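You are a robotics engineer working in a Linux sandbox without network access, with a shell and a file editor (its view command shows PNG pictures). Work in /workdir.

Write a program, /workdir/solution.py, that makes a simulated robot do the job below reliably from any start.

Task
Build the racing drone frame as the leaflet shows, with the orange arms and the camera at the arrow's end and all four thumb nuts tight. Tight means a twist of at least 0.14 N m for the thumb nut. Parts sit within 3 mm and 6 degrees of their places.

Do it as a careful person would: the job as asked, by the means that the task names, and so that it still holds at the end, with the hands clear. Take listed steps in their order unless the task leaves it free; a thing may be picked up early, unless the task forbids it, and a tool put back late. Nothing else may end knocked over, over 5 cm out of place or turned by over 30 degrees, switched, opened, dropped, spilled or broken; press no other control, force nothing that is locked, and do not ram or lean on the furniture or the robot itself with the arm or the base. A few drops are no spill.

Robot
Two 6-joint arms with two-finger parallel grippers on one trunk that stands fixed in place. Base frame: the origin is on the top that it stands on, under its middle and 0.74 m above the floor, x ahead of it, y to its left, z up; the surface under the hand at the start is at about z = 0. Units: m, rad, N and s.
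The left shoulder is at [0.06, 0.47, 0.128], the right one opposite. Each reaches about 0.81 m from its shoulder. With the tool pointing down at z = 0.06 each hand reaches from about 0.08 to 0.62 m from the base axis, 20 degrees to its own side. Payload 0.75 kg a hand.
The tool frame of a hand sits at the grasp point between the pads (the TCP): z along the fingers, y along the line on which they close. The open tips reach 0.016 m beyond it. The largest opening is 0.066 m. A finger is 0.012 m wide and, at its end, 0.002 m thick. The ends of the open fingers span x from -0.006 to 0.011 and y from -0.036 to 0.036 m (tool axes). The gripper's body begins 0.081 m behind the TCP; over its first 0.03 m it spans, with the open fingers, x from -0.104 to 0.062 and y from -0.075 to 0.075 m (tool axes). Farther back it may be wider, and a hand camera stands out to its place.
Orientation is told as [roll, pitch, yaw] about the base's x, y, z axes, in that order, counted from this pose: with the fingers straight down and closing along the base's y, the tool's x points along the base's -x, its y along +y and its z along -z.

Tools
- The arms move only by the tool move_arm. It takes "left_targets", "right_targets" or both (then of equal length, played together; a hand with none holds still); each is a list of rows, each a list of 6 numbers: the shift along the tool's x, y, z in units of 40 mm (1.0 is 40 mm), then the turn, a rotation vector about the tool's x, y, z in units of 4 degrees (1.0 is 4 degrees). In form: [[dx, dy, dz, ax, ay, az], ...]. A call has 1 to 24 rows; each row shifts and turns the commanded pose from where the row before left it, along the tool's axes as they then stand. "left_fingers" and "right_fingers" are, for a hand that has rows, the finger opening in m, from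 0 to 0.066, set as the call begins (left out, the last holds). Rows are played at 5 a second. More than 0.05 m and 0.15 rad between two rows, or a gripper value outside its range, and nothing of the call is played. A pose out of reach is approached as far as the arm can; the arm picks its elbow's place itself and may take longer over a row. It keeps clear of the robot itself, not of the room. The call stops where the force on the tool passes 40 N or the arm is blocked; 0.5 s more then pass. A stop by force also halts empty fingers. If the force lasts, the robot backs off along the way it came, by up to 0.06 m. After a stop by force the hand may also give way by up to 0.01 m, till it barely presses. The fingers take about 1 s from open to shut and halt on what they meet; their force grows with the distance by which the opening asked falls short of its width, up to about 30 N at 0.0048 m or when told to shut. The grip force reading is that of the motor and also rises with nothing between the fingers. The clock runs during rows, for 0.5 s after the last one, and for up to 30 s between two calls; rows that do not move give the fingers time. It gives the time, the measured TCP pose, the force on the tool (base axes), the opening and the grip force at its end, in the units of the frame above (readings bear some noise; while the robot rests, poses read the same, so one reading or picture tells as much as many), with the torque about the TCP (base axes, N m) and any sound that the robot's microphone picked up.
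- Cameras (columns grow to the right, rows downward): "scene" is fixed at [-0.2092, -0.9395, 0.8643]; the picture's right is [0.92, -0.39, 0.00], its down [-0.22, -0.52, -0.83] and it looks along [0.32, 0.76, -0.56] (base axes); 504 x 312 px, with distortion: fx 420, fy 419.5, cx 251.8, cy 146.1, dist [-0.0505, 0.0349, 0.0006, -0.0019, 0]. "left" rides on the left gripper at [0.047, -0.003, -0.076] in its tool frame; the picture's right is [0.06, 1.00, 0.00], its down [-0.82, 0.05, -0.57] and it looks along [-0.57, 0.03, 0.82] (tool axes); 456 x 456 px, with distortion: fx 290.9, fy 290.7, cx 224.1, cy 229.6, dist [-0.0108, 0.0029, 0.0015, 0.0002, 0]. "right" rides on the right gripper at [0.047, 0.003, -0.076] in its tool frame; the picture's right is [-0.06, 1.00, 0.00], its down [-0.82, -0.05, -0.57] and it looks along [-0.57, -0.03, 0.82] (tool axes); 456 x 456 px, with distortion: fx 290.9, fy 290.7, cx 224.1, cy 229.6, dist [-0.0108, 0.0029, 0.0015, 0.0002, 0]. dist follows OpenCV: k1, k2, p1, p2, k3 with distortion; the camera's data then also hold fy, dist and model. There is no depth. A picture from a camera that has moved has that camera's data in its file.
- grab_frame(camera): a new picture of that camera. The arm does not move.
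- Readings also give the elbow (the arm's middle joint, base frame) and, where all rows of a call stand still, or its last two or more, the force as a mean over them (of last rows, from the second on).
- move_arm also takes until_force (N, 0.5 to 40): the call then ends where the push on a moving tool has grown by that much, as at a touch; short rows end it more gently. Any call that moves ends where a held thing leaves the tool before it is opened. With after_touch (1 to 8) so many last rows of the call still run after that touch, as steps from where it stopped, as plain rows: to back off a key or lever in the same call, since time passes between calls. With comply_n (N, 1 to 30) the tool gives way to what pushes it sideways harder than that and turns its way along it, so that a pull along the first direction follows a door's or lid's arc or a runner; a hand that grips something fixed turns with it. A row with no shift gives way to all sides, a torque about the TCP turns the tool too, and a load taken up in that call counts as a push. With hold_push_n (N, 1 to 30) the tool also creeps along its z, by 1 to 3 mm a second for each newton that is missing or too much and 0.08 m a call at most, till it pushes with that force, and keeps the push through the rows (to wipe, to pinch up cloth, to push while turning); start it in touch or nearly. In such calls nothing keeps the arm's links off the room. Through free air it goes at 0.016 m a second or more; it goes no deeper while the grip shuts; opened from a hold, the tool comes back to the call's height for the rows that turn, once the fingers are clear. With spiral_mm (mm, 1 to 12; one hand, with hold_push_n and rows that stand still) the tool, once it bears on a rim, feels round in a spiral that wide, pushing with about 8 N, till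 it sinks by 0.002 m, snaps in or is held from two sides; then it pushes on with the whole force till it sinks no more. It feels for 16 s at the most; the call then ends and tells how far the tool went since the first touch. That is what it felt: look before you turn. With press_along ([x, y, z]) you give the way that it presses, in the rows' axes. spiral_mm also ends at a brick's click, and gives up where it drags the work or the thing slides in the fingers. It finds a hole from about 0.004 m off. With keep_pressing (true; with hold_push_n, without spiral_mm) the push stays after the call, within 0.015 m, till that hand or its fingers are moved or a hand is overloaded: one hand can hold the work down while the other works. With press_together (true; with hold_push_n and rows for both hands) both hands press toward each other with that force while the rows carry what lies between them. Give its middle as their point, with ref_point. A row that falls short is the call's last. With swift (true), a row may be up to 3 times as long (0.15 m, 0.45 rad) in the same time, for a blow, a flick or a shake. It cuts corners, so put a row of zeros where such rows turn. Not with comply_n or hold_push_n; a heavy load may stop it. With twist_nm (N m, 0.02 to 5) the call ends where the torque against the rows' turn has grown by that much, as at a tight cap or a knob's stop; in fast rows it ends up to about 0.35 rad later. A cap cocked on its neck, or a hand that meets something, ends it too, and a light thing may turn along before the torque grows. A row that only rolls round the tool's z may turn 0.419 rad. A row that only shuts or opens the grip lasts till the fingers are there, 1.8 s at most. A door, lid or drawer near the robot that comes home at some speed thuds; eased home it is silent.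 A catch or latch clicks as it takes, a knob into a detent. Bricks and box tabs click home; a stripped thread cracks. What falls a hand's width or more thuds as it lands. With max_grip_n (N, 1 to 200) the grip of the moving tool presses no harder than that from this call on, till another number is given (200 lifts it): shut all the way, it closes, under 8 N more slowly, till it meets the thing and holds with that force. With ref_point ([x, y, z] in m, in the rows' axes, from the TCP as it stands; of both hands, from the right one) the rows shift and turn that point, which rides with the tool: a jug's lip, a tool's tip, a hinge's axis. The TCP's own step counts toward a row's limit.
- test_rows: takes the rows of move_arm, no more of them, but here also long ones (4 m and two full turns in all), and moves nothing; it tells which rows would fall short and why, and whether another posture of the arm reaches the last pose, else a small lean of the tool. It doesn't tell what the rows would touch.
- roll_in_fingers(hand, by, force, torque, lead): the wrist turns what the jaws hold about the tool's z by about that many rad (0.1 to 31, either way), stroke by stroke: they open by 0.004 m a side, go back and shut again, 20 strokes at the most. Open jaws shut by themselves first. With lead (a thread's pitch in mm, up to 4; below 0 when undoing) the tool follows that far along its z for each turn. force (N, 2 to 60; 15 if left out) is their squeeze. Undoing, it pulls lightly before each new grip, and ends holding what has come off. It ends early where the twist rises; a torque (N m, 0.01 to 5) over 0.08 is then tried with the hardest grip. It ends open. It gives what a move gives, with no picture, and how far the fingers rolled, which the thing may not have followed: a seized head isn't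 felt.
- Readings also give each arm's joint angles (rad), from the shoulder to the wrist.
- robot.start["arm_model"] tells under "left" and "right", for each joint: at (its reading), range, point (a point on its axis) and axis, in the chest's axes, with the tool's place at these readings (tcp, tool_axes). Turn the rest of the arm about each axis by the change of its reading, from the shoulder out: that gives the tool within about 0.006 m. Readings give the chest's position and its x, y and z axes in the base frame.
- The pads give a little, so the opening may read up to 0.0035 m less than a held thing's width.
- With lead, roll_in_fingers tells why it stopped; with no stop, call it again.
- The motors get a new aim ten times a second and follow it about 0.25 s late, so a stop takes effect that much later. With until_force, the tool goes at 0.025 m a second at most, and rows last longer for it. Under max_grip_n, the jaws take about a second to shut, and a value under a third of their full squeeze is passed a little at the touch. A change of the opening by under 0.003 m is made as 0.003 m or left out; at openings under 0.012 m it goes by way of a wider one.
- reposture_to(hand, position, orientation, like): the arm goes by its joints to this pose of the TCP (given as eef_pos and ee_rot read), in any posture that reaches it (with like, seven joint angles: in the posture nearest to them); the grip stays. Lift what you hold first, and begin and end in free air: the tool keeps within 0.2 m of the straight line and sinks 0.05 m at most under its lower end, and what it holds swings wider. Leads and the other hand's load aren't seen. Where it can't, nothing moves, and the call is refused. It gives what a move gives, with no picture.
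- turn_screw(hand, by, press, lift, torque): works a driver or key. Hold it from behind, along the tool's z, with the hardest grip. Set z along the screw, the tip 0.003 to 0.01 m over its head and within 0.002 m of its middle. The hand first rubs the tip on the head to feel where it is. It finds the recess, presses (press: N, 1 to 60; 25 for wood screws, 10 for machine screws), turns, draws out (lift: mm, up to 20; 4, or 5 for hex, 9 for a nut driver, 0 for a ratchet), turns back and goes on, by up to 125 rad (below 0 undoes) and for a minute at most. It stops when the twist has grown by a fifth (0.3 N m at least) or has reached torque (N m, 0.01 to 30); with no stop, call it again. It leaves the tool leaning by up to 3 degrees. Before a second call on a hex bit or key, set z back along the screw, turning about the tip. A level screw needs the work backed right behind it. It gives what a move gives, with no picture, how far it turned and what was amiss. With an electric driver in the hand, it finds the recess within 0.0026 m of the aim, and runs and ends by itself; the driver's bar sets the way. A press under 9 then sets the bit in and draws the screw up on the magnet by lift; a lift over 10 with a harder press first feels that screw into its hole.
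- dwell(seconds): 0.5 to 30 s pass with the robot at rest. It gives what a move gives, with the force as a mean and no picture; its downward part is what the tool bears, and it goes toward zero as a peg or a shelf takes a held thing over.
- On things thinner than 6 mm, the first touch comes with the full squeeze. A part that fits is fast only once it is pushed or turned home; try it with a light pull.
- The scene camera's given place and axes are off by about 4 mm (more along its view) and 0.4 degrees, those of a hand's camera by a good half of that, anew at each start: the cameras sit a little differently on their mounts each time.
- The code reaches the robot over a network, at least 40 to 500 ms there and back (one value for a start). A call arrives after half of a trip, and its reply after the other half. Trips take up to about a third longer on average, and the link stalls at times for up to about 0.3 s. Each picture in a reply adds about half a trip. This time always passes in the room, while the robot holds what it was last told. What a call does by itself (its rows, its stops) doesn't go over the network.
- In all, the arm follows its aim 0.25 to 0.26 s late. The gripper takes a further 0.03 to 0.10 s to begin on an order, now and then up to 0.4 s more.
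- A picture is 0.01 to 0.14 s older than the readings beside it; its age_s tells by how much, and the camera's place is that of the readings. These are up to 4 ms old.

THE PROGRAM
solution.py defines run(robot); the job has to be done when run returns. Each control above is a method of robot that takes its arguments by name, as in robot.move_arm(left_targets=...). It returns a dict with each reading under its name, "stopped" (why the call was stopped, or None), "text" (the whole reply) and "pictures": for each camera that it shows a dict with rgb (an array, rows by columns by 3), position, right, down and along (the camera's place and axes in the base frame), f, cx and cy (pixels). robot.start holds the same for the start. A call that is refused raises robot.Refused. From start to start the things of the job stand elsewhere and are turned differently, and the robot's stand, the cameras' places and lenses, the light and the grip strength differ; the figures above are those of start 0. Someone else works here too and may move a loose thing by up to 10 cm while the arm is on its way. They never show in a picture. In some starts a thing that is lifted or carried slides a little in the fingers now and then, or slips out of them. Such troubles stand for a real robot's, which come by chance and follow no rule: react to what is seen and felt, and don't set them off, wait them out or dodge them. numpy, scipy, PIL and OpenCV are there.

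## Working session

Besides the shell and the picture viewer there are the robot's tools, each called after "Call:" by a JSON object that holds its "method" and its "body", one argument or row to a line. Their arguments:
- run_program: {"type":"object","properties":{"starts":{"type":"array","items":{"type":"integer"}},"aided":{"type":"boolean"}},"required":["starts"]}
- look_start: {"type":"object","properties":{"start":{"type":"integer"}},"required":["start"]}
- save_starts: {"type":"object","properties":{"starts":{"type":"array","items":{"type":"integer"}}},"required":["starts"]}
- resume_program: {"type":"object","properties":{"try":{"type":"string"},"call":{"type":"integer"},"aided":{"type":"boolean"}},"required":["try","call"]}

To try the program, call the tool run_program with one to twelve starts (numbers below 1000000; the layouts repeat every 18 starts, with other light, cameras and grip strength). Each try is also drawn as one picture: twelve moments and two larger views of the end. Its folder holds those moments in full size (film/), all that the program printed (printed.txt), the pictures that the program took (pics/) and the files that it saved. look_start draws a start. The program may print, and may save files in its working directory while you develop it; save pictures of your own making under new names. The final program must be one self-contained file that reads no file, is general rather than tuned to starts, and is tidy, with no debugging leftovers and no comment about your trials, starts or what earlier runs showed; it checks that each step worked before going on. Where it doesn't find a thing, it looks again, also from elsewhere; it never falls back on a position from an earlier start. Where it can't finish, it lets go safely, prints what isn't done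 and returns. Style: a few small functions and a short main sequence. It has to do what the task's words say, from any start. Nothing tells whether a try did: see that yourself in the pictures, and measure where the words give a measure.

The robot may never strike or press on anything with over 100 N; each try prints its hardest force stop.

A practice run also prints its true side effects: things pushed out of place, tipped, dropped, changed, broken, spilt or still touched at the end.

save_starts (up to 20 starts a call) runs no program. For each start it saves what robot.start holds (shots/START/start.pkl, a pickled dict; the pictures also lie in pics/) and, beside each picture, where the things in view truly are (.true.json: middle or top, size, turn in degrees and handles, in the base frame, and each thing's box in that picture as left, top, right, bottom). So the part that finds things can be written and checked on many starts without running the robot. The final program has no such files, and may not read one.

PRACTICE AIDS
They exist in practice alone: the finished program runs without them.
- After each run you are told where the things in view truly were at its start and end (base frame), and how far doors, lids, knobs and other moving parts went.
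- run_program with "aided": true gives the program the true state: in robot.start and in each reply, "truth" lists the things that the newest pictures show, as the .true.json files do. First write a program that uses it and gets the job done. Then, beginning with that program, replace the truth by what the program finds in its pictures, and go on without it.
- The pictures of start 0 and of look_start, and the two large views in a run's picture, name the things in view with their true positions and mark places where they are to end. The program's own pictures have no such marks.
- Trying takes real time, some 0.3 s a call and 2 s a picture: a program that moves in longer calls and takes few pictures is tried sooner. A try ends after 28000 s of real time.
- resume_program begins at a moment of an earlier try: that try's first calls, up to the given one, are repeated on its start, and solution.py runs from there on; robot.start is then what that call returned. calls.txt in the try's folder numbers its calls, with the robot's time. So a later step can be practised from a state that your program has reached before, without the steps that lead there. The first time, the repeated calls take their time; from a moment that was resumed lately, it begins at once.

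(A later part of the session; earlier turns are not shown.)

```bash
cd /workdir; wc -l src/*; cat mk.sh; cat src/a_shapes.py src/b_vision.py
```

```text
  221 src/a_shapes.py
  161 src/b_vision.py
  163 src/c_filter.py
   94 src/d_hand.py
   54 src/e_steps.py
   77 src/f_map.py
   73 src/f_spot.py
  183 src/g_bench.py
  106 src/h_plan.py
  158 src/i_moves.py
  145 src/j_nuts.py
  154 src/k_main.py
 1589 total
#!/bin/sh
cd /workdir; cat src/[a-z]_*.py $1 > solution.py; python -c "import ast;ast.parse(open('solution.py').read())"; wc -l solution.py
"""Builds the racing drone frame with two arms and their hand cameras.

Each part has a small solid model. The models are fitted to the edges in the pictures, and one
Kalman filter keeps the parts' poses together with the errors of the arms and camera mounts.
Lengths are in mm, angles in rad, poses are 4x4 matrices, twists are (shift, rotation vector).
"""
from collections import namedtuple
from contextlib import suppress

import cv2
import numpy as np
from numpy import pi
from numpy.linalg import inv, norm
from scipy.spatial.transform import Rotation


class Setback(Exception):
    """A step went wrong and has to start over."""


class Trouble(Exception):
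    """The job can't be finished."""


# ---------------------------------------------------------------------------------- poses

def pose(x=0, y=0, z=0, rx=0, ry=0, rz=0):
    T = np.eye(4)
    T[:3, :3] = cv2.Rodrigues(np.array([rx, ry, rz], float))[0]
    T[:3, 3] = x, y, z
    return T


def twist(T):
    return np.r_[T[:3, 3], Rotation.from_matrix(T[:3, :3]).as_rotvec()]


def adjoint(T):
    R = T[:3, :3]
    return np.block([[R, np.cross(T[:3, 3], R, axis=0)], [0 * R, R]])


def apply(T, points):
    return points @ T[:3, :3].T + T[:3, 3]


def nudged(T, step):
    """The pose shifted, and turned about its own origin, along its parent's axes."""
    moved = pose(0, 0, 0, *step[3:]) @ T
    moved[:3, 3] = T[:3, 3] + step[:3]
    return moved


def unit(vectors):
    return vectors / (norm(vectors, axis=-1, keepdims=True) + 1e-9)


def distance(a, b):
    """How far apart two poses are, seen from above."""
    return norm((a - b)[:2, 3])


DOWN = pose(ry=pi)


# ---------------------------------------------------------------------------------- shapes

COLOURS = {  # rough looks of faces that point up and sideways
    'ground': ((95, 140, 195), (95, 140, 195)), 'dark': ((52, 52, 58), (35, 35, 42)),
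    'orange': ((215, 115, 50), (125, 60, 30)), 'white': ((205, 210, 220), (125, 130, 145)),
    'green': ((50, 130, 80), (30, 60, 45)), 'red': ((200, 50, 55), (120, 30, 38)),
    'purple': ((130, 60, 190), (40, 28, 95)), 'brass': ((200, 160, 60), (95, 92, 50)),
    'steel': ((190, 190, 195), (160, 160, 168)), 'mirror': ((60, 68, 85), (55, 65, 85))}
COLOURS['wire'] = COLOURS['dark']

Solid = namedtuple('Solid', 'colour low high holes')


def solid(colour, outline, z0, z1, top=None, holes=()):
    """A convex frustum between two anticlockwise outlines, with upright holes (x, y, radius)."""
    level = np.ones(len(outline))
    return Solid(colour, np.c_[outline, z0 * level], np.c_[outline if top is None else top, z1 * level],
                 np.reshape(holes, (-1, 3)))


def disc(radius, x=0, y=0, sides=24):
    angles = (np.arange(sides) + 0.5) * 2 * pi / sides
    return (x, y) + radius * (1 + (pi / sides) ** 2 / 3) * np.c_[np.cos(angles), np.sin(angles)]


def box(x0, x1, y0, y1, radius=0):
    corners = np.array([(x1, y1), (x0, y1), (x0, y0), (x1, y0)], float)
    if not radius:
        return corners
    arcs = disc(radius, sides=16)
    return np.repeat(corners, 4, axis=0) - np.sign(arcs) * np.abs(arcs).max() + arcs


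def strip(*stations):
    """An outline that is symmetric about x, from (x, half width) pairs."""
    return np.array([(x, -w) for x, w in stations] + [(x, w) for x, w in stations[::-1]], float)


def placed(solids, T):
    """The solids shifted and turned about z."""
    return [Solid(s.colour, apply(T, s.low), apply(T, s.high),
                  np.c_[apply(T, s.holes * (1, 1, 0))[:, :2], s.holes[:, 2]]) for s in solids]


def wall_normals(s):
    along = np.roll(s.low + s.high, -1, axis=0) - s.low - s.high
    return unit(np.cross(along, s.high - s.low))


def edge_samples(s):
    """Rows of point, direction, the normals of both faces, spacing and whether it is a top rim."""
    walls, up = wall_normals(s), np.array([0, 0, 1.])
    edges = []
    for i, wall in enumerate(walls):
        j = (i + 1) % len(walls)
        edges += [(s.high[i], s.high[j], wall, up, 1), (s.low[i], s.low[j], wall, -up, 0),
                  (s.low[j], s.high[j], wall, walls[j], 0)]
    for x, y, radius in s.holes:
        ring = solid('', disc(radius, x, y, 16), s.low[0, 2], s.high[0, 2])
        for i, wall in enumerate(np.roll(wall_normals(ring), 1, axis=0)):
            edges += [(ring.high[i - 1], ring.high[i], -wall, up, 1), (ring.low[i - 1], ring.low[i], -wall, -up, 0)]
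    rows = []
    for a, b, face, other_face, rim in edges:
        count = int(norm(b - a) / max(2, norm(b - a) / 60)) + 1
        shared = np.r_[unit(b - a), face, other_face, norm(b - a) / count, rim]
        rows.append(np.c_[np.linspace(a, b, 2 * count + 1)[1::2], np.tile(shared, (count, 1))])
    return np.vstack(rows)


class Shape:
    """A rigid set of solids."""

    def __init__(self, solids):
        self.solids = solids
        self.corners = np.vstack([np.r_[s.low, s.high] for s in solids])
        self.edges = np.vstack([edge_samples(s) for s in solids])
        self.planes, self.balls = [], []
        for s in solids:
            normals = np.r_[wall_normals(s), [(0, 0, -1), (0, 0, 1)]]
            self.planes.append((normals, (normals * np.r_[s.low, s.low[:1], s.high[:1]]).sum(1)))
            corners = np.r_[s.low, s.high]
            self.balls.append(np.r_[corners.mean(0), norm(corners - corners.mean(0), axis=1).max()])
        self.balls = np.array(self.balls)

    def cast(self, eye, rays):
        """For unit rays from the eye: the distance, solid and face normal of the first hit."""
        depth, index, normal = np.full(len(rays), np.inf), np.full(len(rays), -1), np.zeros((len(rays), 3))
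        to_ball = self.balls[:, :3] - eye
        near = (to_ball ** 2).sum(1) - (rays @ to_ball.T) ** 2 < self.balls[:, 3] ** 2
        for k in np.flatnonzero(near.any(0)):
            i = np.flatnonzero(near[:, k])
            normals, offsets = self.planes[k]
            slope = rays[i] @ normals.T + 1e-12
            crossing = (offsets - normals @ eye) / slope
            entries = np.where(slope < 0, crossing, -np.inf)
            enter, leave = entries.max(1), np.where(slope > 0, crossing, np.inf).min(1)
            face = normals[entries.argmax(1)]
            hit = (0 < enter) & (enter < leave) & (enter < depth[i])
            for x, y, radius in self.solids[k].holes:
                first, last = (norm((eye + t[:, None] * rays[i])[:, :2] - (x, y), axis=1) < radius
                               for t in (enter, leave))
                hit &= ~(first & last)
                face[first] = 0
            depth[i[hit]], index[i[hit]], normal[i[hit]] = enter[hit], k, face[hit]
        return depth, index, normal


CORNERS = np.array([(1, 1), (1, -1), (-1, -1), (-1, 1)])
BOLTS = 32 * CORNERS
BOLT_TIP, MOTOR = 50, 79.2  # how high the bolts stand, and how far out on an arm its motor is
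SQUARE = box(-42.05, 42.05, -42.05, 42.05, 7.5)
PLATE = solid('dark', SQUARE, 1, 3, holes=np.c_[BOLTS, [2.8] * 4])


def bottom_plate():
    """The arrow points along x."""
    solids = [solid('dark', SQUARE, 1.1, 4), solid('dark', box(30, 74.1, -13.1, 13.1, 5), 1.1, 4),
              solid('orange', strip((54, 3.1), (62, 3.1)), 4, 4.2), solid('orange', strip((62, 8.3), (72.2, 0.1)), 4, 4.2)]
    for bolt in BOLTS:
        shank = disc(2.45, *bolt, 12)
        solids += [solid('mirror', shank, 4, 40.3), solid('steel', shank, 40.3, 45.5),
                   solid('steel', shank, 45.5, 48.8, disc(1.2, *bolt, 12))]
    return solids


def motor_arm(colour):
    """The origin is under the bolt hole, x runs to the motor."""
    motor = disc(13.5, MOTOR)
    return [solid(colour, strip((-26.1, 6.3), (-24.4, 8), (12.4, 8), (21.7, 6.6)), 1, 9, holes=[(0, 0, 2.75), (-18.1, 0, 2.4)]),
            solid(colour, strip((21.7, 6.6), (57.8, 6.6)), 1, 9),
            solid(colour, strip((57.8, 6.6), (68.3, 15), (88, 15), (95.9, 6.2)), 1, 9),
            solid('white', strip((15.4, 3.7), (21.9, 3.7)), 9, 11.4), solid('wire', strip((21.9, 3), (66, 3)), 9, 9.6),
            solid('wire', strip((40.8, 6.9), (44.1, 6.9)), 1, 10), solid('dark', motor, 9, 25.5),
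            solid('steel', motor, 25.5, 26.5), solid('steel', disc(2.3, MOTOR, 0, 8), 26.5, 41)]


def camera_deck():
    """The camera looks along x."""
    boards = box(-15.05, 15.05, -15.05, 15.05)
    return [PLATE, solid('dark', boards, 3, 18.7), solid('green', boards, 18.7, 20.2),
            solid('red', box(34.2, 52.1, -9.3, 9.3, 2), 4.5, 21.4), solid('dark', box(52.1, 60.3, -5.1, 5.1), 9.7, 17.6)]


def fingers(opening):
    """The two fingers in the tool frame."""
    root, tip = box(-30.6, 23, 7.9, 36) + (0, opening / 2), box(-2.2, 7.5, -0.1, 2) + (0, opening / 2)
    return [solid('dark', root[::side] * (1, side), -62, 15.9, tip[::side] * (1, side)) for side in (1, -1)]


SHAPES = {
    'bottom plate': Shape(bottom_plate()), 'orange arm': Shape(motor_arm('orange')),
    'white arm': Shape(motor_arm('white')), 'camera deck': Shape(camera_deck()),
    'top plate': Shape([PLATE, solid('white', disc(11), 3, 15.5)]),
    'spacer': Shape([solid('purple', disc(6.2), 0.6, 23.8)]),
    'thumb nut': Shape([solid('dark', disc(7.4), 0, 3, holes=[(0, 0, 2.3)]),
                        solid('brass', disc(9.7), 3, 13, holes=[(0, 0, 2.3)])])}


# ---------------------------------------------------------------------------------- pictures

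class View:
    """An undistorted picture, and the pixels in it that the fingers leave free."""

    def __init__(self, picture, fingers):
        self.focal = np.array([picture['f'], picture['fy']])
        self.centre = np.array([picture['cx'], picture['cy']])
        K = np.r_[np.c_[np.diag(self.focal), self.centre], [(0, 0, 1)]]
        size = picture['rgb'].shape[1::-1]
        maps = cv2.initUndistortRectifyMap(K, np.array(picture['dist'], float), None, K, size, cv2.CV_32F)
        rgb = cv2.remap(picture['rgb'].astype(np.float32), *maps, cv2.INTER_CUBIC, borderMode=cv2.BORDER_REPLICATE)
        self.rgb = cv2.GaussianBlur(rgb, (0, 0), 0.7)
        self.free = np.pad(np.ones(np.subtract(size[::-1], 8), np.uint8), 4)
        self.free *= 1 - self.silhouette(fingers, 7)

    def silhouette(self, solids, rim):
        """The pixels that (solid, pose in the camera) pairs cover, with a rim around them."""
        mask = np.zeros_like(self.free)
        for s, Z in solids:
            corners = apply(Z, np.r_[s.low, s.high])
            if corners[:, 2].min() > 1:
                hull = cv2.convexHull(self.pixels(corners).round().astype(np.int32))
                cv2.fillConvexPoly(mask, hull, 1)
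                cv2.polylines(mask, [hull], True, 1, rim)
        return mask

    def pixels(self, points):
        return points[..., :2] / np.maximum(points[..., 2:], 1) * self.focal + self.centre

    def rays(self, pixels):
        return unit(np.c_[(pixels - self.centre) / self.focal, np.ones(len(pixels))])

    def shows(self, pixels):
        return sample(self.free, pixels[None], cv2.INTER_NEAREST)[0] > 0

    def jacobian(self, Z, points, direction):
        """How far the points of a part at pose Z move along an image direction, per twist of the part."""
        seen = apply(Z, points)
        across = direction * self.focal / seen[:, 2:]
        pull = np.c_[across, -(across * seen[:, :2]).sum(1) / seen[:, 2]] @ Z[:3, :3]
        return np.c_[pull, np.cross(points, pull)]


def sample(image, pixels, mode=cv2.INTER_LINEAR):
    return cv2.remap(image, pixels.astype(np.float32), None, mode)


def render(scene, rays, up):
    """Distance and expected colour along camera rays; the scene lists (shape, pose in the camera)."""
    depth, colour = np.full(len(rays), np.inf), np.tile(np.array(COLOURS['ground'][0], float), (len(rays), 1))
    for shape, Z in scene:
        found, index, normal = shape.cast(inv(Z)[:3, 3], rays @ Z[:3, :3])
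        hit = found < depth
        top, side = np.array([COLOURS[s.colour] for s in shape.solids], float)[index[hit]].transpose(1, 0, 2)
        shade = side + (top - side) * np.clip(normal[hit] @ (up @ Z[:3, :3]), 0, 1)[:, None]
        colour[hit] = shade * np.where(normal[hit].any(1), 1, 0.4)[:, None]
        depth[hit] = found[hit]
    return depth, colour


Outline = namedtuple('Outline', 'points normals contrast outward weights')


def outline(view, shape, Z, others, up):
    """The edge points of a part that should show, with their image normals and colour steps."""
    edges = shape.edges
    to_eye = inv(Z)[:3, 3] - edges[:, :3]
    front, other_front = ((to_eye * edges[:, k:k + 3]).sum(1) > 0 for k in (6, 9))
    edges = edges[(front != other_front) | (front & (edges[:, 13] > 0))]
    edges = edges[view.shows(view.pixels(apply(Z, edges[:, :3])))]
    seen = apply(Z, edges[:, :3])
    pixels = view.pixels(seen)
    along = view.pixels(apply(Z, edges[:, :3] + edges[:, 3:6] * edges[:, 12:13])) - pixels
    normals = unit(along)[:, ::-1] * (1, -1)
    depth, colour = render([(shape, Z)] + others, view.rays(np.r_[pixels + normals, pixels - normals]), up)
    contrast = np.subtract(*np.split(colour, 2))
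    unhidden = (abs(depth.reshape(2, -1) - norm(seen, axis=1)) < 4 + 10 * abs(edges[:, 5])).any(0)
    shown = unhidden & (norm(contrast, axis=1) > 55)
    weights = np.minimum(norm(along, axis=1) / 5, 1)
    outward = np.tanh(np.subtract(*np.split(np.minimum(depth, 9000), 2)) / 3)
    return Outline(*(column[shown] for column in (edges[:, :3], normals, contrast, outward, weights)))


def telling(edges):
    """Whether an outline has enough edges across every direction to pin a part down."""
    return np.linalg.eigvalsh(edges.normals.T * edges.weights @ edges.normals)[0] > 2.5


def strength(steps, contrast):
    """The size of colour steps. Glare changes colours, so only steps opposite to the expected count nothing."""
    return 0.4 * np.sqrt(np.einsum('...c,...c', steps, steps)) + 0.6 * np.einsum('...c,...c', steps, unit(contrast))


def edge_score(view, edges, pixels, reach):
    """For several sets of pixels: how much of the outline has its colour step there."""
    step = sample(view.rgb, pixels + reach * edges.normals) - sample(view.rgb, pixels - reach * edges.normals)
    match = strength(step, edges.contrast.astype(np.float32)) / norm(edges.contrast, axis=1)
    return (np.clip(match, -0.2, 0.7) * sample(view.free, pixels, cv2.INTER_NEAREST)) @ edges.weights / edges.weights.sum()


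def search(view, edges, Z, spread):
    """The pose near Z, within the covariance `spread`, at which the outline fits best."""
    edges = Outline(*(column[::len(edges.points) // 120 + 1] for column in edges))
    pixels = view.pixels(apply(Z, edges.points))
    motion = np.stack([view.jacobian(Z, edges.points, axis) for axis in np.eye(2)], axis=1)
    root = np.linalg.cholesky(spread + 1e-10 * np.eye(6))
    blur = np.sqrt(((motion @ root) ** 2).sum(2).mean())
    random, best, scale = np.random.default_rng(0), np.zeros((1, 6)), 1.3
    while blur * scale > 1.5:
        guesses = best[random.integers(len(best), size=1500)] + scale * random.normal(size=(1500, 6))
        scores = edge_score(view, edges, pixels + np.tensordot(guesses @ root.T, motion, (1, 2)),
                            np.clip(blur * scale / 3, 1.5, 5))
        best = guesses[np.argsort(0.002 * (guesses ** 2).sum(1) - scores)[:12]]
        scale *= 0.4
    return Z @ pose(*root @ best[0])


def edge_offsets(view, edges, Z, reach):
    """How far along its normal each edge lies from the model's, and how clearly it shows (0 to 1)."""
    steps = np.arange(-reach - 1, reach + 1.01, 0.25)
    lines = view.pixels(apply(Z, edges.points))[:, None] + steps[:, None] * edges.normals[:, None]
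    profile = sample(view.rgb, lines, cv2.INTER_CUBIC)
    rise = strength(profile[:, 6:] - profile[:, :-6], edges.contrast[:, None])
    before, middle, after, steps = rise[:, :-2], rise[:, 1:-1], rise[:, 2:], steps[4:-4]
    peaks = np.where((middle >= before) & (middle > after), middle * np.exp(-(steps / reach) ** 2), 0)
    best = np.arange(len(peaks)), peaks.argmax(1)
    bend = np.minimum((before - 2 * middle + after)[best], -1e-6)
    clear = np.clip(peaks[best] / (3 + 0.05 * norm(edges.contrast, axis=1)) - 0.4, 0, 1)
    return steps[best[1]] + np.clip(0.125 * (before - after)[best] / bend, -0.2, 0.2), clear


Fit = namedtuple('Fit', 'pose information pull match')


def fit(view, shape, Z, spread, others, up):
    """Fits a part near the pose Z. Gives None where too little of it is in sight."""
    edges = outline(view, shape, Z, others, up)
    if not telling(edges):
        return None
    start, Z = Z, search(view, edges, Z, spread)
    prior = np.diag(np.r_[np.zeros(6), 16, 6])  # two more unknowns: how far bright areas and the part itself swell
    prior[:6, :6] = inv(4 * spread + np.diag([0.1] * 3 + [1e-5] * 3))
    for stage, reach in enumerate((4, 3, 2.5, 2, 2)):
        if stage in (0, 2):
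            edges = outline(view, shape, Z, others, up)
            if not telling(edges):
                return None
        offsets, clear = edge_offsets(view, edges, Z, reach)
        J = np.c_[view.jacobian(Z, edges.points, edges.normals), np.sign(edges.contrast.sum(1)), edges.outward]
        step = np.zeros(8)
        for scale in (reach / 2, reach / 3, reach / 4):
            weights = 4 * edges.weights * clear / (1 + ((offsets - J @ step) / scale) ** 2)
            A, b = J.T @ (J * weights[:, None]), J.T @ (weights * offsets)
            step = np.linalg.solve(A + prior, b - prior @ np.r_[twist(inv(start) @ Z), 0, 0])
        Z = Z @ pose(*step[:6])
    match = edges.weights @ (clear * (np.abs(offsets - J @ step) < 1.1)) / edges.weights.sum()
    swell, b = A[:6, 6:] @ inv((A + prior)[6:, 6:]), b - A[:, :6] @ step[:6]
    return Fit(Z, A[:6, :6] - swell @ A[6:, :6], b[:6] - swell @ b[6:], match)
```

```bash
cd /workdir; cat src/c_filter.py src/d_*.py
```

```text
# ---------------------------------------------------------------------------------- belief

class Belief:
    """A Kalman filter over the errors of its members. Each member has `at` and `correct`."""

    def __init__(self):
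        self.covariance, self.members = np.zeros((0, 0)), []

    def add(self, member, sigmas):
        member.at = slice(len(self.covariance), len(self.covariance) + len(sigmas))
        self.covariance = np.pad(self.covariance, (0, len(sigmas)))
        self.members.append(member)
        self.loosen(member, sigmas)

    def loosen(self, member, sigmas, keep=1.0):
        """Keeps a share of the member's present error and adds a new one."""
        self.covariance[member.at] *= np.reshape(keep, (-1, 1))
        self.covariance[:, member.at] *= keep
        self.covariance[member.at, member.at] += np.diag(np.square(sigmas))

    def rows(self, member, block):
        rows = np.zeros((6, len(self.covariance)))
        rows[:, member.at] = block
        return rows

    def spread(self, rows):
        return rows @ self.covariance @ rows.T

    def update(self, rows, information, pull):
        """Takes in a measurement of the twist `rows @ error`, given in information form."""
        gain = self.covariance @ rows.T @ inv(np.eye(6) + information @ self.spread(rows))
        self.covariance -= gain @ information @ rows @ self.covariance
        self.covariance = (self.covariance + self.covariance.T) / 2
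        for member in self.members:
            member.correct(gain[member.at] @ pull)


# How much a touch may shift and turn a part
ON_TABLE = np.array([1.2, 1.2, 0.1, 0.001, 0.001, 0.02])
HELD = np.array([1, 0.6, 1, 0.02, 0.025, 0.03])
ON_BOLT = np.array([0.05, 0.05, 0.05, 0.001, 0.001, 0.03])


class Part:
    """A thing on the table, or with a holder: a hand or the frame. `local` is its pose there.

    `quality` tells how well it was recognised, and is zero while its place is unknown.
    """

    def __init__(self, belief, kind, shape):
        self.belief, self.kind, self.shape = belief, kind, shape
        self.holder, self.local, self.play, self.quality = None, np.eye(4), ON_TABLE, 0
        self.width, self.turned = 0, 0  # its width where it is held, and how far a nut has been screwed on
        belief.add(self, np.zeros(6))

    def place(self, holder, where, sigmas):
        self.holder, self.local, self.play = holder, where, HELD if holder else ON_TABLE
        self.belief.loosen(self, sigmas, keep=0)

    def correct(self, step):
        self.local = nudged(self.local, step)

    def pose(self):
        return self.holder.pose() @ self.local if self.holder else self.local

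    def movers(self):
        """The parts whose shifting would shift this one."""
        return [self, self.holder] if isinstance(self.holder, Part) else [self]

    def rows(self):
        """How the filter's errors move the part, as a twist in the base frame."""
        parent = self.holder.pose() if self.holder else np.eye(4)
        own = self.belief.rows(self, adjoint(parent @ pose(*self.local[:3, 3])))
        return own + self.holder.rows() if self.holder else own

    def seen_from(self, hand):
        """Its pose in a hand's camera, and how the filter's errors move it there, along its own axes."""
        T = self.pose()
        return inv(hand.camera()) @ T, adjoint(inv(T)) @ (self.rows() - hand.rows(of_camera=True))


# ---------------------------------------------------------------------------------- arms

UPPER_ARM, ELBOW_BEND, FOREARM, WRIST_TO_TCP = 305.85, 0.196, 300, 200
JOINT_AXES = 2, 1, 1, 2, 1, 2
LINKS = [np.eye(4), pose(ry=ELBOW_BEND) @ pose(z=UPPER_ARM) @ pose(ry=-ELBOW_BEND), pose(z=FOREARM),
         np.eye(4), np.eye(4), pose(z=WRIST_TO_TCP)]


def forward(shoulder, joints):
    """The tool's pose, and the twist in the base frame that each joint gives it."""
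    T, screws = pose(*shoulder), []
    for angle, axis, link in zip(joints, JOINT_AXES, LINKS):
        screws.append(np.r_[np.cross(T[:3, 3], T[:3, axis]), T[:3, axis]])
        T = T @ pose(0, 0, 0, *angle * np.eye(3)[axis]) @ link
    return T, np.transpose(screws)


def inverse(shoulder, T):
    """The joints for a tool pose, elbow up. Out of reach, the arm points at it stretched."""
    x, y, z = T[:3, 3] - WRIST_TO_TCP * T[:3, 2] - shoulder
    span = (x * x + y * y + z * z - UPPER_ARM ** 2 - FOREARM ** 2) / (2 * UPPER_ARM * FOREARM)
    bend = np.arccos(np.clip(span, -1, 1))
    waist = np.arctan2(y, x)
    lean = np.arctan2(np.hypot(x, y), z) - np.arctan2(FOREARM * np.sin(bend), UPPER_ARM + FOREARM * np.cos(bend))
    W = (pose(rz=waist) @ pose(ry=lean + bend))[:3, :3].T @ T[:3, :3]
    return np.array([waist, lean - ELBOW_BEND, bend + ELBOW_BEND,
                     np.arctan2(W[1, 2], W[0, 2]), np.arccos(W[2, 2]), np.arctan2(W[2, 1], -W[2, 0])])


JOINT_ERROR = np.array([0.015, 0.015, 0.02, 0.04, 0.04, 0.04])
JOINT_DRIFT = np.array([0.003, 0.004, 0.006, 0.008, 0.01, 0.006])
MOUNT_ERROR = np.array([2, 2, 3, 0.005, 0.005, 0.005])


class Arm:
    """What is believed of an arm: a fixed and a drifting offset of its joints, and its camera's mount."""

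    def __init__(self, belief, side, start):
        self.belief, self.side = belief, side
        model = start['arm_model'][side]
        self.shoulder = 1000 * np.add(model['point'][1], start['chest position'])
        self.limits = np.delete(model['range'], 2, axis=0)
        self.offset, self.drift = np.zeros(6), np.zeros(6)
        self.joints = inverse(self.shoulder, self.read_pose(start))
        picture = start['pictures'][side]
        camera = pose(*1000 * np.array(picture['position']))
        camera[:3, :3] = Rotation.from_matrix(np.c_[picture['right'], picture['down'], picture['along']]).as_matrix()
        self.mount = inv(self.read_pose(start)) @ camera
        belief.add(self, np.r_[JOINT_ERROR, JOINT_DRIFT, MOUNT_ERROR])
        self.take(start)

    def read_pose(self, reply):
        turn = Rotation.from_euler('xyz', reply[self.side + '_ee_rot']).as_rotvec()
        return pose(*1000 * np.array(reply[self.side + '_eef_pos']), *turn) @ DOWN

    def take(self, reply):
        """Takes in the readings after a move; the farther it went, the less the old drift holds."""
        joints = inverse(self.shoulder, self.read_pose(reply))
        keep = np.exp(-norm((joints - self.joints) * (1, 1, 1, 1, 1, 0.1)) ** 1.5 - 0.001)
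        self.belief.loosen(self, np.r_[np.zeros(6), JOINT_DRIFT * np.sqrt(1 - keep ** 2), np.zeros(6)],
                           np.repeat([1, keep, 1], 6))
        self.drift *= keep
        self.joints, self.opening = joints, 1000 * reply[self.side + '_grip_width']
        self.torque = -self.read_pose(reply)[:3, 2] @ reply[self.side + '_torque']

    def correct(self, step):
        self.offset += step[:6]
        self.drift += step[6:12]
        self.mount = nudged(self.mount, step[12:])

    def pose(self):
        return forward(self.shoulder, self.joints + self.offset + self.drift)[0]

    def camera(self):
        return self.pose() @ self.mount

    def rows(self, of_camera=False):
        """How the filter's errors move the tool or its camera, as a twist in the base frame."""
        tool, screws = forward(self.shoulder, self.joints + self.offset + self.drift)
        return self.belief.rows(self, np.c_[screws, screws, of_camera * adjoint(tool @ pose(*self.mount[:3, 3]))])


DEAD_BAND = np.array([0.003, 0.017, 0.008, 0.003, 0.004, 0.004])
OPEN = 66


def leg(shoulder, start, goal):
    """Tool poses along a straight line, with the wrist rolling evenly between its end stops."""
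    first, last = inverse(shoulder, start), inverse(shoulder, goal)
    count = int(norm(goal[:3, 3] - start[:3, 3]) / 45) + 1
    while True:
        poses = [start]
        for share in np.arange(1, count + 1) / count:
            joints = first + share * (last - first)
            T = forward(shoulder, joints)[0]
            T[:3, 3] = start[:3, 3] + share * (goal[:3, 3] - start[:3, 3])
            poses.append(T @ pose(rz=joints[5] - inverse(shoulder, T)[5]))
        turn = max(norm(twist(inv(a) @ b)[3:]) for a, b in zip(poses, poses[1:]))
        if turn < 0.145:
            return poses[1:]
        count = int(count * turn / 0.14) + 1


class Hand(Arm):
    """Moves an arm to true poses, making up for its joints' offsets, sag and friction."""

    def __init__(self, robot, belief, side):
        super().__init__(belief, side, robot.start)
        self.robot = robot
        self.aim, self.lag = self.read_pose(robot.start), np.zeros(6)

    def joints_for(self, tool):
        return inverse(self.shoulder, tool) - self.offset - self.drift

    def slack(self, tool):
        """How far, in rad, a pose keeps the joints from their ends and the elbow from stretching."""
        joints = self.joints_for(tool)
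        return min((joints - self.limits[:, 0]).min(), (self.limits[:, 1] - joints).min(), joints[2] - 0.45)

    def forearm(self, tool):
        """Where the elbow and the wrist are at a tool pose."""
        waist, lean = self.joints_for(tool)[:2]
        elbow = pose(*self.shoulder, rz=waist) @ pose(ry=lean) @ LINKS[1]
        return elbow[:3, 3], tool[:3, 3] - WRIST_TO_TCP * tool[:3, 2]

    def play(self, poses, opening=None, **options):
        """Sends the aim through these poses. Gives the reason if it was stopped on the way."""
        steps = [twist(inv(a) @ b) for a, b in zip([self.aim] + poses, poses)]
        rows = (steps / np.repeat([40, np.radians(4)], 3)).tolist()
        if opening is not None:
            options[self.side + '_fingers'] = min(opening, OPEN) / 1000
        for first in range(0, len(rows), 24):
            reply = self.robot.move_arm(**{self.side + '_targets': rows[first:first + 24]}, **options)
            self.take(reply)
            if reply['stopped']:
                self.aim = self.read_pose(reply)
                return reply['stopped']
        self.aim = poses[-1]
        return None

    def go(self, *tools, opening=None, learn=0.6):
        """Moves along straight legs. The share `learn` of the last miss is taken for lag."""
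        poses, before = [self.aim], self.joints
        for tool in tools:
            joints = self.joints_for(tool)
            command = joints + self.lag + DEAD_BAND * np.tanh((joints - before) / 0.002)
            command = np.clip(command, *(self.limits + (0.01, -0.01)).T)
            poses += leg(self.shoulder, poses[-1], forward(self.shoulder, command)[0])
            before = joints
        stopped = self.play(poses[1:], opening)
        if stopped:
            raise Setback(stopped)
        self.lag += learn * np.clip(joints - self.joints, -0.03, 0.03)

    def settle(self, goal, tolerance):
        """Goes to a pose, and again while the joints stick short of it. Gives the distance left."""
        for _ in range(4):
            self.go(goal)
            miss = (inv(goal) @ self.pose())[:3, 3]
            if norm(miss[:2]) < tolerance and abs(miss[2]) < 2 * tolerance:
                break
        return norm(miss)

    def roll(self, angle, pitch=0, **options):
        """Turns the tool about its axis, along a thread of that pitch. Gives the reason if it was stopped."""
        angles = np.linspace(0, angle, int(abs(angle) / 0.41) + 2)[1:]
        return self.play([self.aim @ pose(z=pitch * a / (2 * pi), rz=a) for a in angles], **options)

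    def grip(self, opening):
        self.play([self.aim], opening)

    def view(self):
        picture = self.robot.grab_frame(camera=self.side)['pictures'][self.side]
        return View(picture, [(f, inv(self.mount)) for f in fingers(self.opening)])
```

```bash
cd /workdir; cat src/e_steps.py src/f_map.py src/f_spot.py
```

```text
# ---------------------------------------------------------------------------------- the job

def leaflet_steps():
    """Each part's kind and its seat on the bottom plate, in the leaflet's order."""
    def on_bolts(z):
        return [pose(x, y, z, rz=np.arctan2(y, x)) for x, y in BOLTS]
    return [*zip(['orange arm'] * 2 + ['white arm'] * 2, on_bolts(4)), ('camera deck', pose(z=13)),
            *(('spacer', seat) for seat in on_bolts(16)), ('top plate', pose(z=40)),
            *(('thumb nut', seat) for seat in on_bolts(43))]


def turns(count):
    return [pose(rz=2 * pi * k / count) for k in range(count)]


Grasp = namedtuple('Grasp', 'tool width')


def grasp(width, x, y, tips, yaw=0, lean=0):
    """A tool pose on a part, with the fingertips at the given height, and the part's width there."""
    return Grasp(pose(x, y, tips + 3, rz=yaw) @ pose(ry=lean) @ pose(z=13) @ DOWN, width)


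def leaning(width, x, tips, yaws, leans):
    return [grasp(width, x, 0, tips, yaw, sign * lean) for yaw in yaws for lean in leans for sign in (1, -1)]


STEPS = leaflet_steps()
FINISHED = Shape(bottom_plate() + [s for kind, seat in STEPS for s in placed(SHAPES[kind].solids, seat)])
ROUND = 'spacer', 'thumb nut'

# Per kind: the grasps to mount it with, further ones to shift or right it with, the turns that leave it looking
# the same, the ways it can lie on the table (upright first), and the tool shifts that show the frame past it.
Handling = namedtuple('Handling', 'grasps other_grasps aliases rests peeks')
PLATE_PEEKS = [pose(30, 65), pose(30, -65)]
ARM_HANDLING = Handling(
    [grasp(13.2, 29, 0, 1.5)],
    [grasp(13.2, 32, 0, 1.5, pi), *(grasp(27, MOTOR, 0, 14, k * pi / 4) for k in range(8)),
     *leaning(27, MOTOR, 16, (pi / 2, -pi / 2), (0.95, 1.65))],
    turns(1), [pose(z=1, ry=-0.038), *(pose(z=10.3, ry=-0.07) @ pose(rx=roll) for roll in (1.66, -1.66))], [pose(40)])
HANDLING = {
    'bottom plate': Handling([grasp(5, x, y, 24, np.arctan2(y, x) + k * pi / 2) for x, y in BOLTS for k in (1, -1)],
                             [], turns(1), turns(1), []),
    'orange arm': ARM_HANDLING, 'white arm': ARM_HANDLING,
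    'camera deck': Handling([grasp(30, 0, 0, 7, yaw) for yaw in (0, pi)], leaning(30, 0, 9, (0, pi), [0.2]),
                            turns(1), turns(1), PLATE_PEEKS),
    'top plate': Handling([grasp(22, 0, 0, 5.5)], leaning(22, 0, 6, [0], [0.2]), turns(4), turns(1), PLATE_PEEKS),
    'spacer': Handling([grasp(12, 0, 0, 11)], leaning(12, 0, 10, [0], (0.35, 0.9, pi / 2)),
                       turns(16) + [pose(z=24, rx=pi) @ turn for turn in turns(16)],
                       [pose(), pose(-12, 0, 6, ry=pi / 2)], turns(1)),
    'thumb nut': Handling([grasp(19.4, 0, 0, 4.5)], leaning(19.4, 0, 4.5, [0], (0.35, 0.9, pi / 2, pi - 0.7, pi)),
                          turns(16), [pose(), pose(-7, 0, 9.7, ry=pi / 2), pose(z=13, ry=pi)], turns(1))}


# ---------------------------------------------------------------------------------- room to move

CELL, MAP_CORNER, MAP_SIZE = 3, np.array([-150, -690]), (460, 320)
TABLE = np.dstack([*np.meshgrid(*map(np.arange, MAP_SIZE[::-1])), np.zeros(MAP_SIZE)]) * CELL + (*MAP_CORNER, 0)
WHITE_STRIP = 260  # up to this x the table may be white, beyond it lies the mat
ROBOT_PARTS = [(Shape([solid('dark', disc(radius), 0, height)]), pose(x, y))
               for x, y, radius, height in ((0, 0, 45, 900), (60, 470, 60, 200), (60, -470, 60, 200))]


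def cells(points):
    """The map's column and row under each point."""
    return np.clip((points[..., :2] - MAP_CORNER) / CELL + 0.5, 0, np.array(MAP_SIZE[::-1]) - 1).astype(np.int32)


def relief(items):
    """A height map of (shape, pose) pairs."""
    heights = np.zeros(MAP_SIZE, np.float32)
    blocks = [apply(T, np.r_[s.low, s.high]) for shape, T in items for s in shape.solids]
    for block in sorted(blocks, key=lambda block: block[:, 2].max()):
        cv2.fillConvexPoly(heights, cv2.convexHull(cells(block)), block[:, 2].max())
    return heights


def widened(heights, margin):
    size = 2 * round(margin / CELL) + 1
    return cv2.dilate(heights, cv2.getStructuringElement(cv2.MORPH_ELLIPSE, (size, size)))


def footprint(shape, T, margin=0):
    return widened(relief([(shape, T)]), margin) > 0


def patches(mask, rows, columns):
    """Those areas of a mask that are at least so many cells in size."""
    return cv2.morphologyEx(mask.astype(np.uint8), cv2.MORPH_OPEN, np.ones((rows, columns), np.uint8))


def foreign_heights(mat, white):
    """Guesses the heights of what covers the table. A wide band ahead is the foot of a standing leaflet."""
    leaflets = np.maximum.accumulate(patches(~mat & (TABLE[..., 0] > WHITE_STRIP + 60), 41, 3), axis=1)
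    slopes = np.minimum(2 * CELL * np.cumsum(leaflets, axis=1), 275)
    return np.maximum(slopes, 30 * patches(~mat & ~white, 3, 3)).astype(np.float32)


def gripper_points(opening):
    """Points on the fingers, the gripper's body and its camera, in the tool frame."""
    rings = np.vstack([np.linspace(f.low, f.high, 14) for f in fingers(opening)])
    body = np.mgrid[-104:70:9j, -75:75:7j, -72:-141:2j].reshape(3, -1).T
    return np.vstack([*rings, *(rings + np.roll(rings, 1, axis=1)) / 2, body])


class Room:
    """Rates tool poses by how near they come to things and to the ends of the arm's joints."""

    def __init__(self, heights, opening, *loads):
        self.layers = np.stack([widened(heights, margin) for margin in (3, 9, 18)], axis=-1)
        self.points = np.vstack([gripper_points(opening), *loads])

    def cost(self, hand, tool, impossible=np.inf):
        slack = hand.slack(tool)
        if slack < 0.1:
            return impossible
        points = np.r_[apply(tool, self.points), np.linspace(*hand.forearm(tool), 8)]
        column, row = cells(points).T
        hits = (self.layers[row, column] > points[:, 2:]).any(0)
        return impossible if hits[0] else 3 * hits[1] + hits[2] + 5 * max(0.4 - slack, 0) + 20 * abs(tool[2, 1])


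def cheapest(options, further_cost=lambda thing: 0):
    """The best of some (cost, thing) pairs. Further costs are worked out only while they can matter."""
    best = np.inf, None
    for cost, thing in sorted(options, key=lambda option: option[0]):
        if cost < best[0]:
            best = min(best, (cost + further_cost(thing), thing), key=lambda option: option[0])
    return best


# ---------------------------------------------------------------------------------- finding parts

def colour_masks(view):
    """Which pixels show which colour, judged against the blue mat."""
    def hsv(image):
        return cv2.split(cv2.cvtColor(np.clip(image, 0, None).astype(np.float32), cv2.COLOR_RGB2HSV))
    hue, saturation, value = hsv(view.rgb)
    mat = (abs(hue - 212) < 18) & (saturation > 0.33) & (value > 90)
    if mat.mean() > 0.04:
        hue, saturation, value = hsv(view.rgb * COLOURS['ground'][0] / np.median(view.rgb[mat], axis=0))

    def tinted(low, high, least=0.3):
        return ((hue - low) % 360 < high - low) & (saturation > least) & (value > 45)
    masks = {'ground': tinted(195, 226) & (value > 105), 'white': (saturation < 0.3) & (value > 135),
             'dark': (value < 75) | ((value < 125) & (saturation < 0.36)), 'orange': tinted(5, 34),
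             'brass': tinted(34, 100, 0.12), 'green': tinted(100, 185, 0.12), 'purple': tinted(232, 300), 'red': tinted(335, 372)}
    masks['steel'] = masks['white'] | masks['dark'] | masks['orange']
    glare = view.rgb[..., :2].min(2) > 225
    masks['brass'] |= glare & (cv2.dilate(patches(glare, 45, 45), np.ones((15, 15))) == 0)
    return {name: (mask * view.free).astype(np.uint8) for name, mask in masks.items()}


def probes(shape, rest):
    """Points along the rim of each colour of a resting part as seen from above, and on the table around it."""
    half = np.abs(shape.corners).max() + 15
    grid = np.mgrid[-half:half:150j, -half:half:150j, :1].reshape(3, -1).T
    step, eye = half / 75, np.array([0, 0, 9000])
    rays = unit(grid - eye)
    depth, index, _ = shape.cast(apply(inv(rest), eye), rays @ rest[:3, :3])
    names = np.array([s.colour for s in shape.solids] + ['ground'])[index]
    points, groups = eye + np.minimum(depth, eye[2])[:, None] * rays, {}
    for name in np.unique(names):
        region = (names == name).astype(np.uint8)
        inside = step * cv2.distanceTransform(region.reshape(150, 150), cv2.DIST_L2, 3).ravel()
        if region.sum() * step ** 2 > min(100, half) and name != 'wire':
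            rim = points[abs(inside - (8 if name == 'ground' else min(0.6 * inside.max(), 5))) < step]
            rim = rim[np.argsort(np.arctan2(*(rim - rim.mean(0))[:, :2].T))]
            groups[name] = rim[np.linspace(0, len(rim), 24, endpoint=False).astype(int)]
    return groups


def resemblance(view, masks, camera, groups, places):
    """For each place on the table: how well the picture shows the probes' colours there (0 to 1)."""
    centres, score = apply(inv(camera), places).astype(np.float32), 1
    for name, points in groups.items():
        pixels = view.pixels(centres[:, None] + (points @ camera[:3, :3]).astype(np.float32))
        share = sample(masks[name], pixels, cv2.INTER_NEAREST).mean(1)
        if name == 'ground':
            white = sample(masks['white'], pixels, cv2.INTER_NEAREST).mean(1)
            share = np.sqrt(np.minimum(share + white * np.where(places[:, 0] < WHITE_STRIP, 1, share), 1))
        score = score * share * (share > 0.4)
    return score ** (1 / len(groups))


def sightings(view, masks, camera, ground, shape, rest, count):
    """Likely poses of a part that rests on one of the ground points, as (score, pose), tried at `count` turns."""
    groups, found = probes(shape, rest), []
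    key = min(groups.keys() - {'ground', 'steel'}, key=lambda name: masks[name].sum())
    near = ground[norm(ground - camera[:3, 3], axis=-1) < 1.65 * camera[2, 3]]
    for turn in turns(count):
        turned = {name: apply(turn, points) for name, points in groups.items()}
        column, row = np.clip(view.pixels(apply(inv(camera), near + turned[key][0])), 0, len(view.free) - 1).astype(int).T
        places = near[masks[key][row, column] > 0][:30000]
        if len(places):
            scores = resemblance(view, masks, camera, turned, places)
            found += [(scores[i], pose(*places[i]) @ turn @ rest) for i in np.argsort(-scores)[:60] if scores[i] > 0.6]
    distinct = []
    for score, T in sorted(found, key=lambda item: -item[0]):
        if all(distance(T, other) > 16 + np.ptp(shape.corners[:, 1]) / 3 for _, other in distinct):
            distinct.append((score, T))
    return distinct
```

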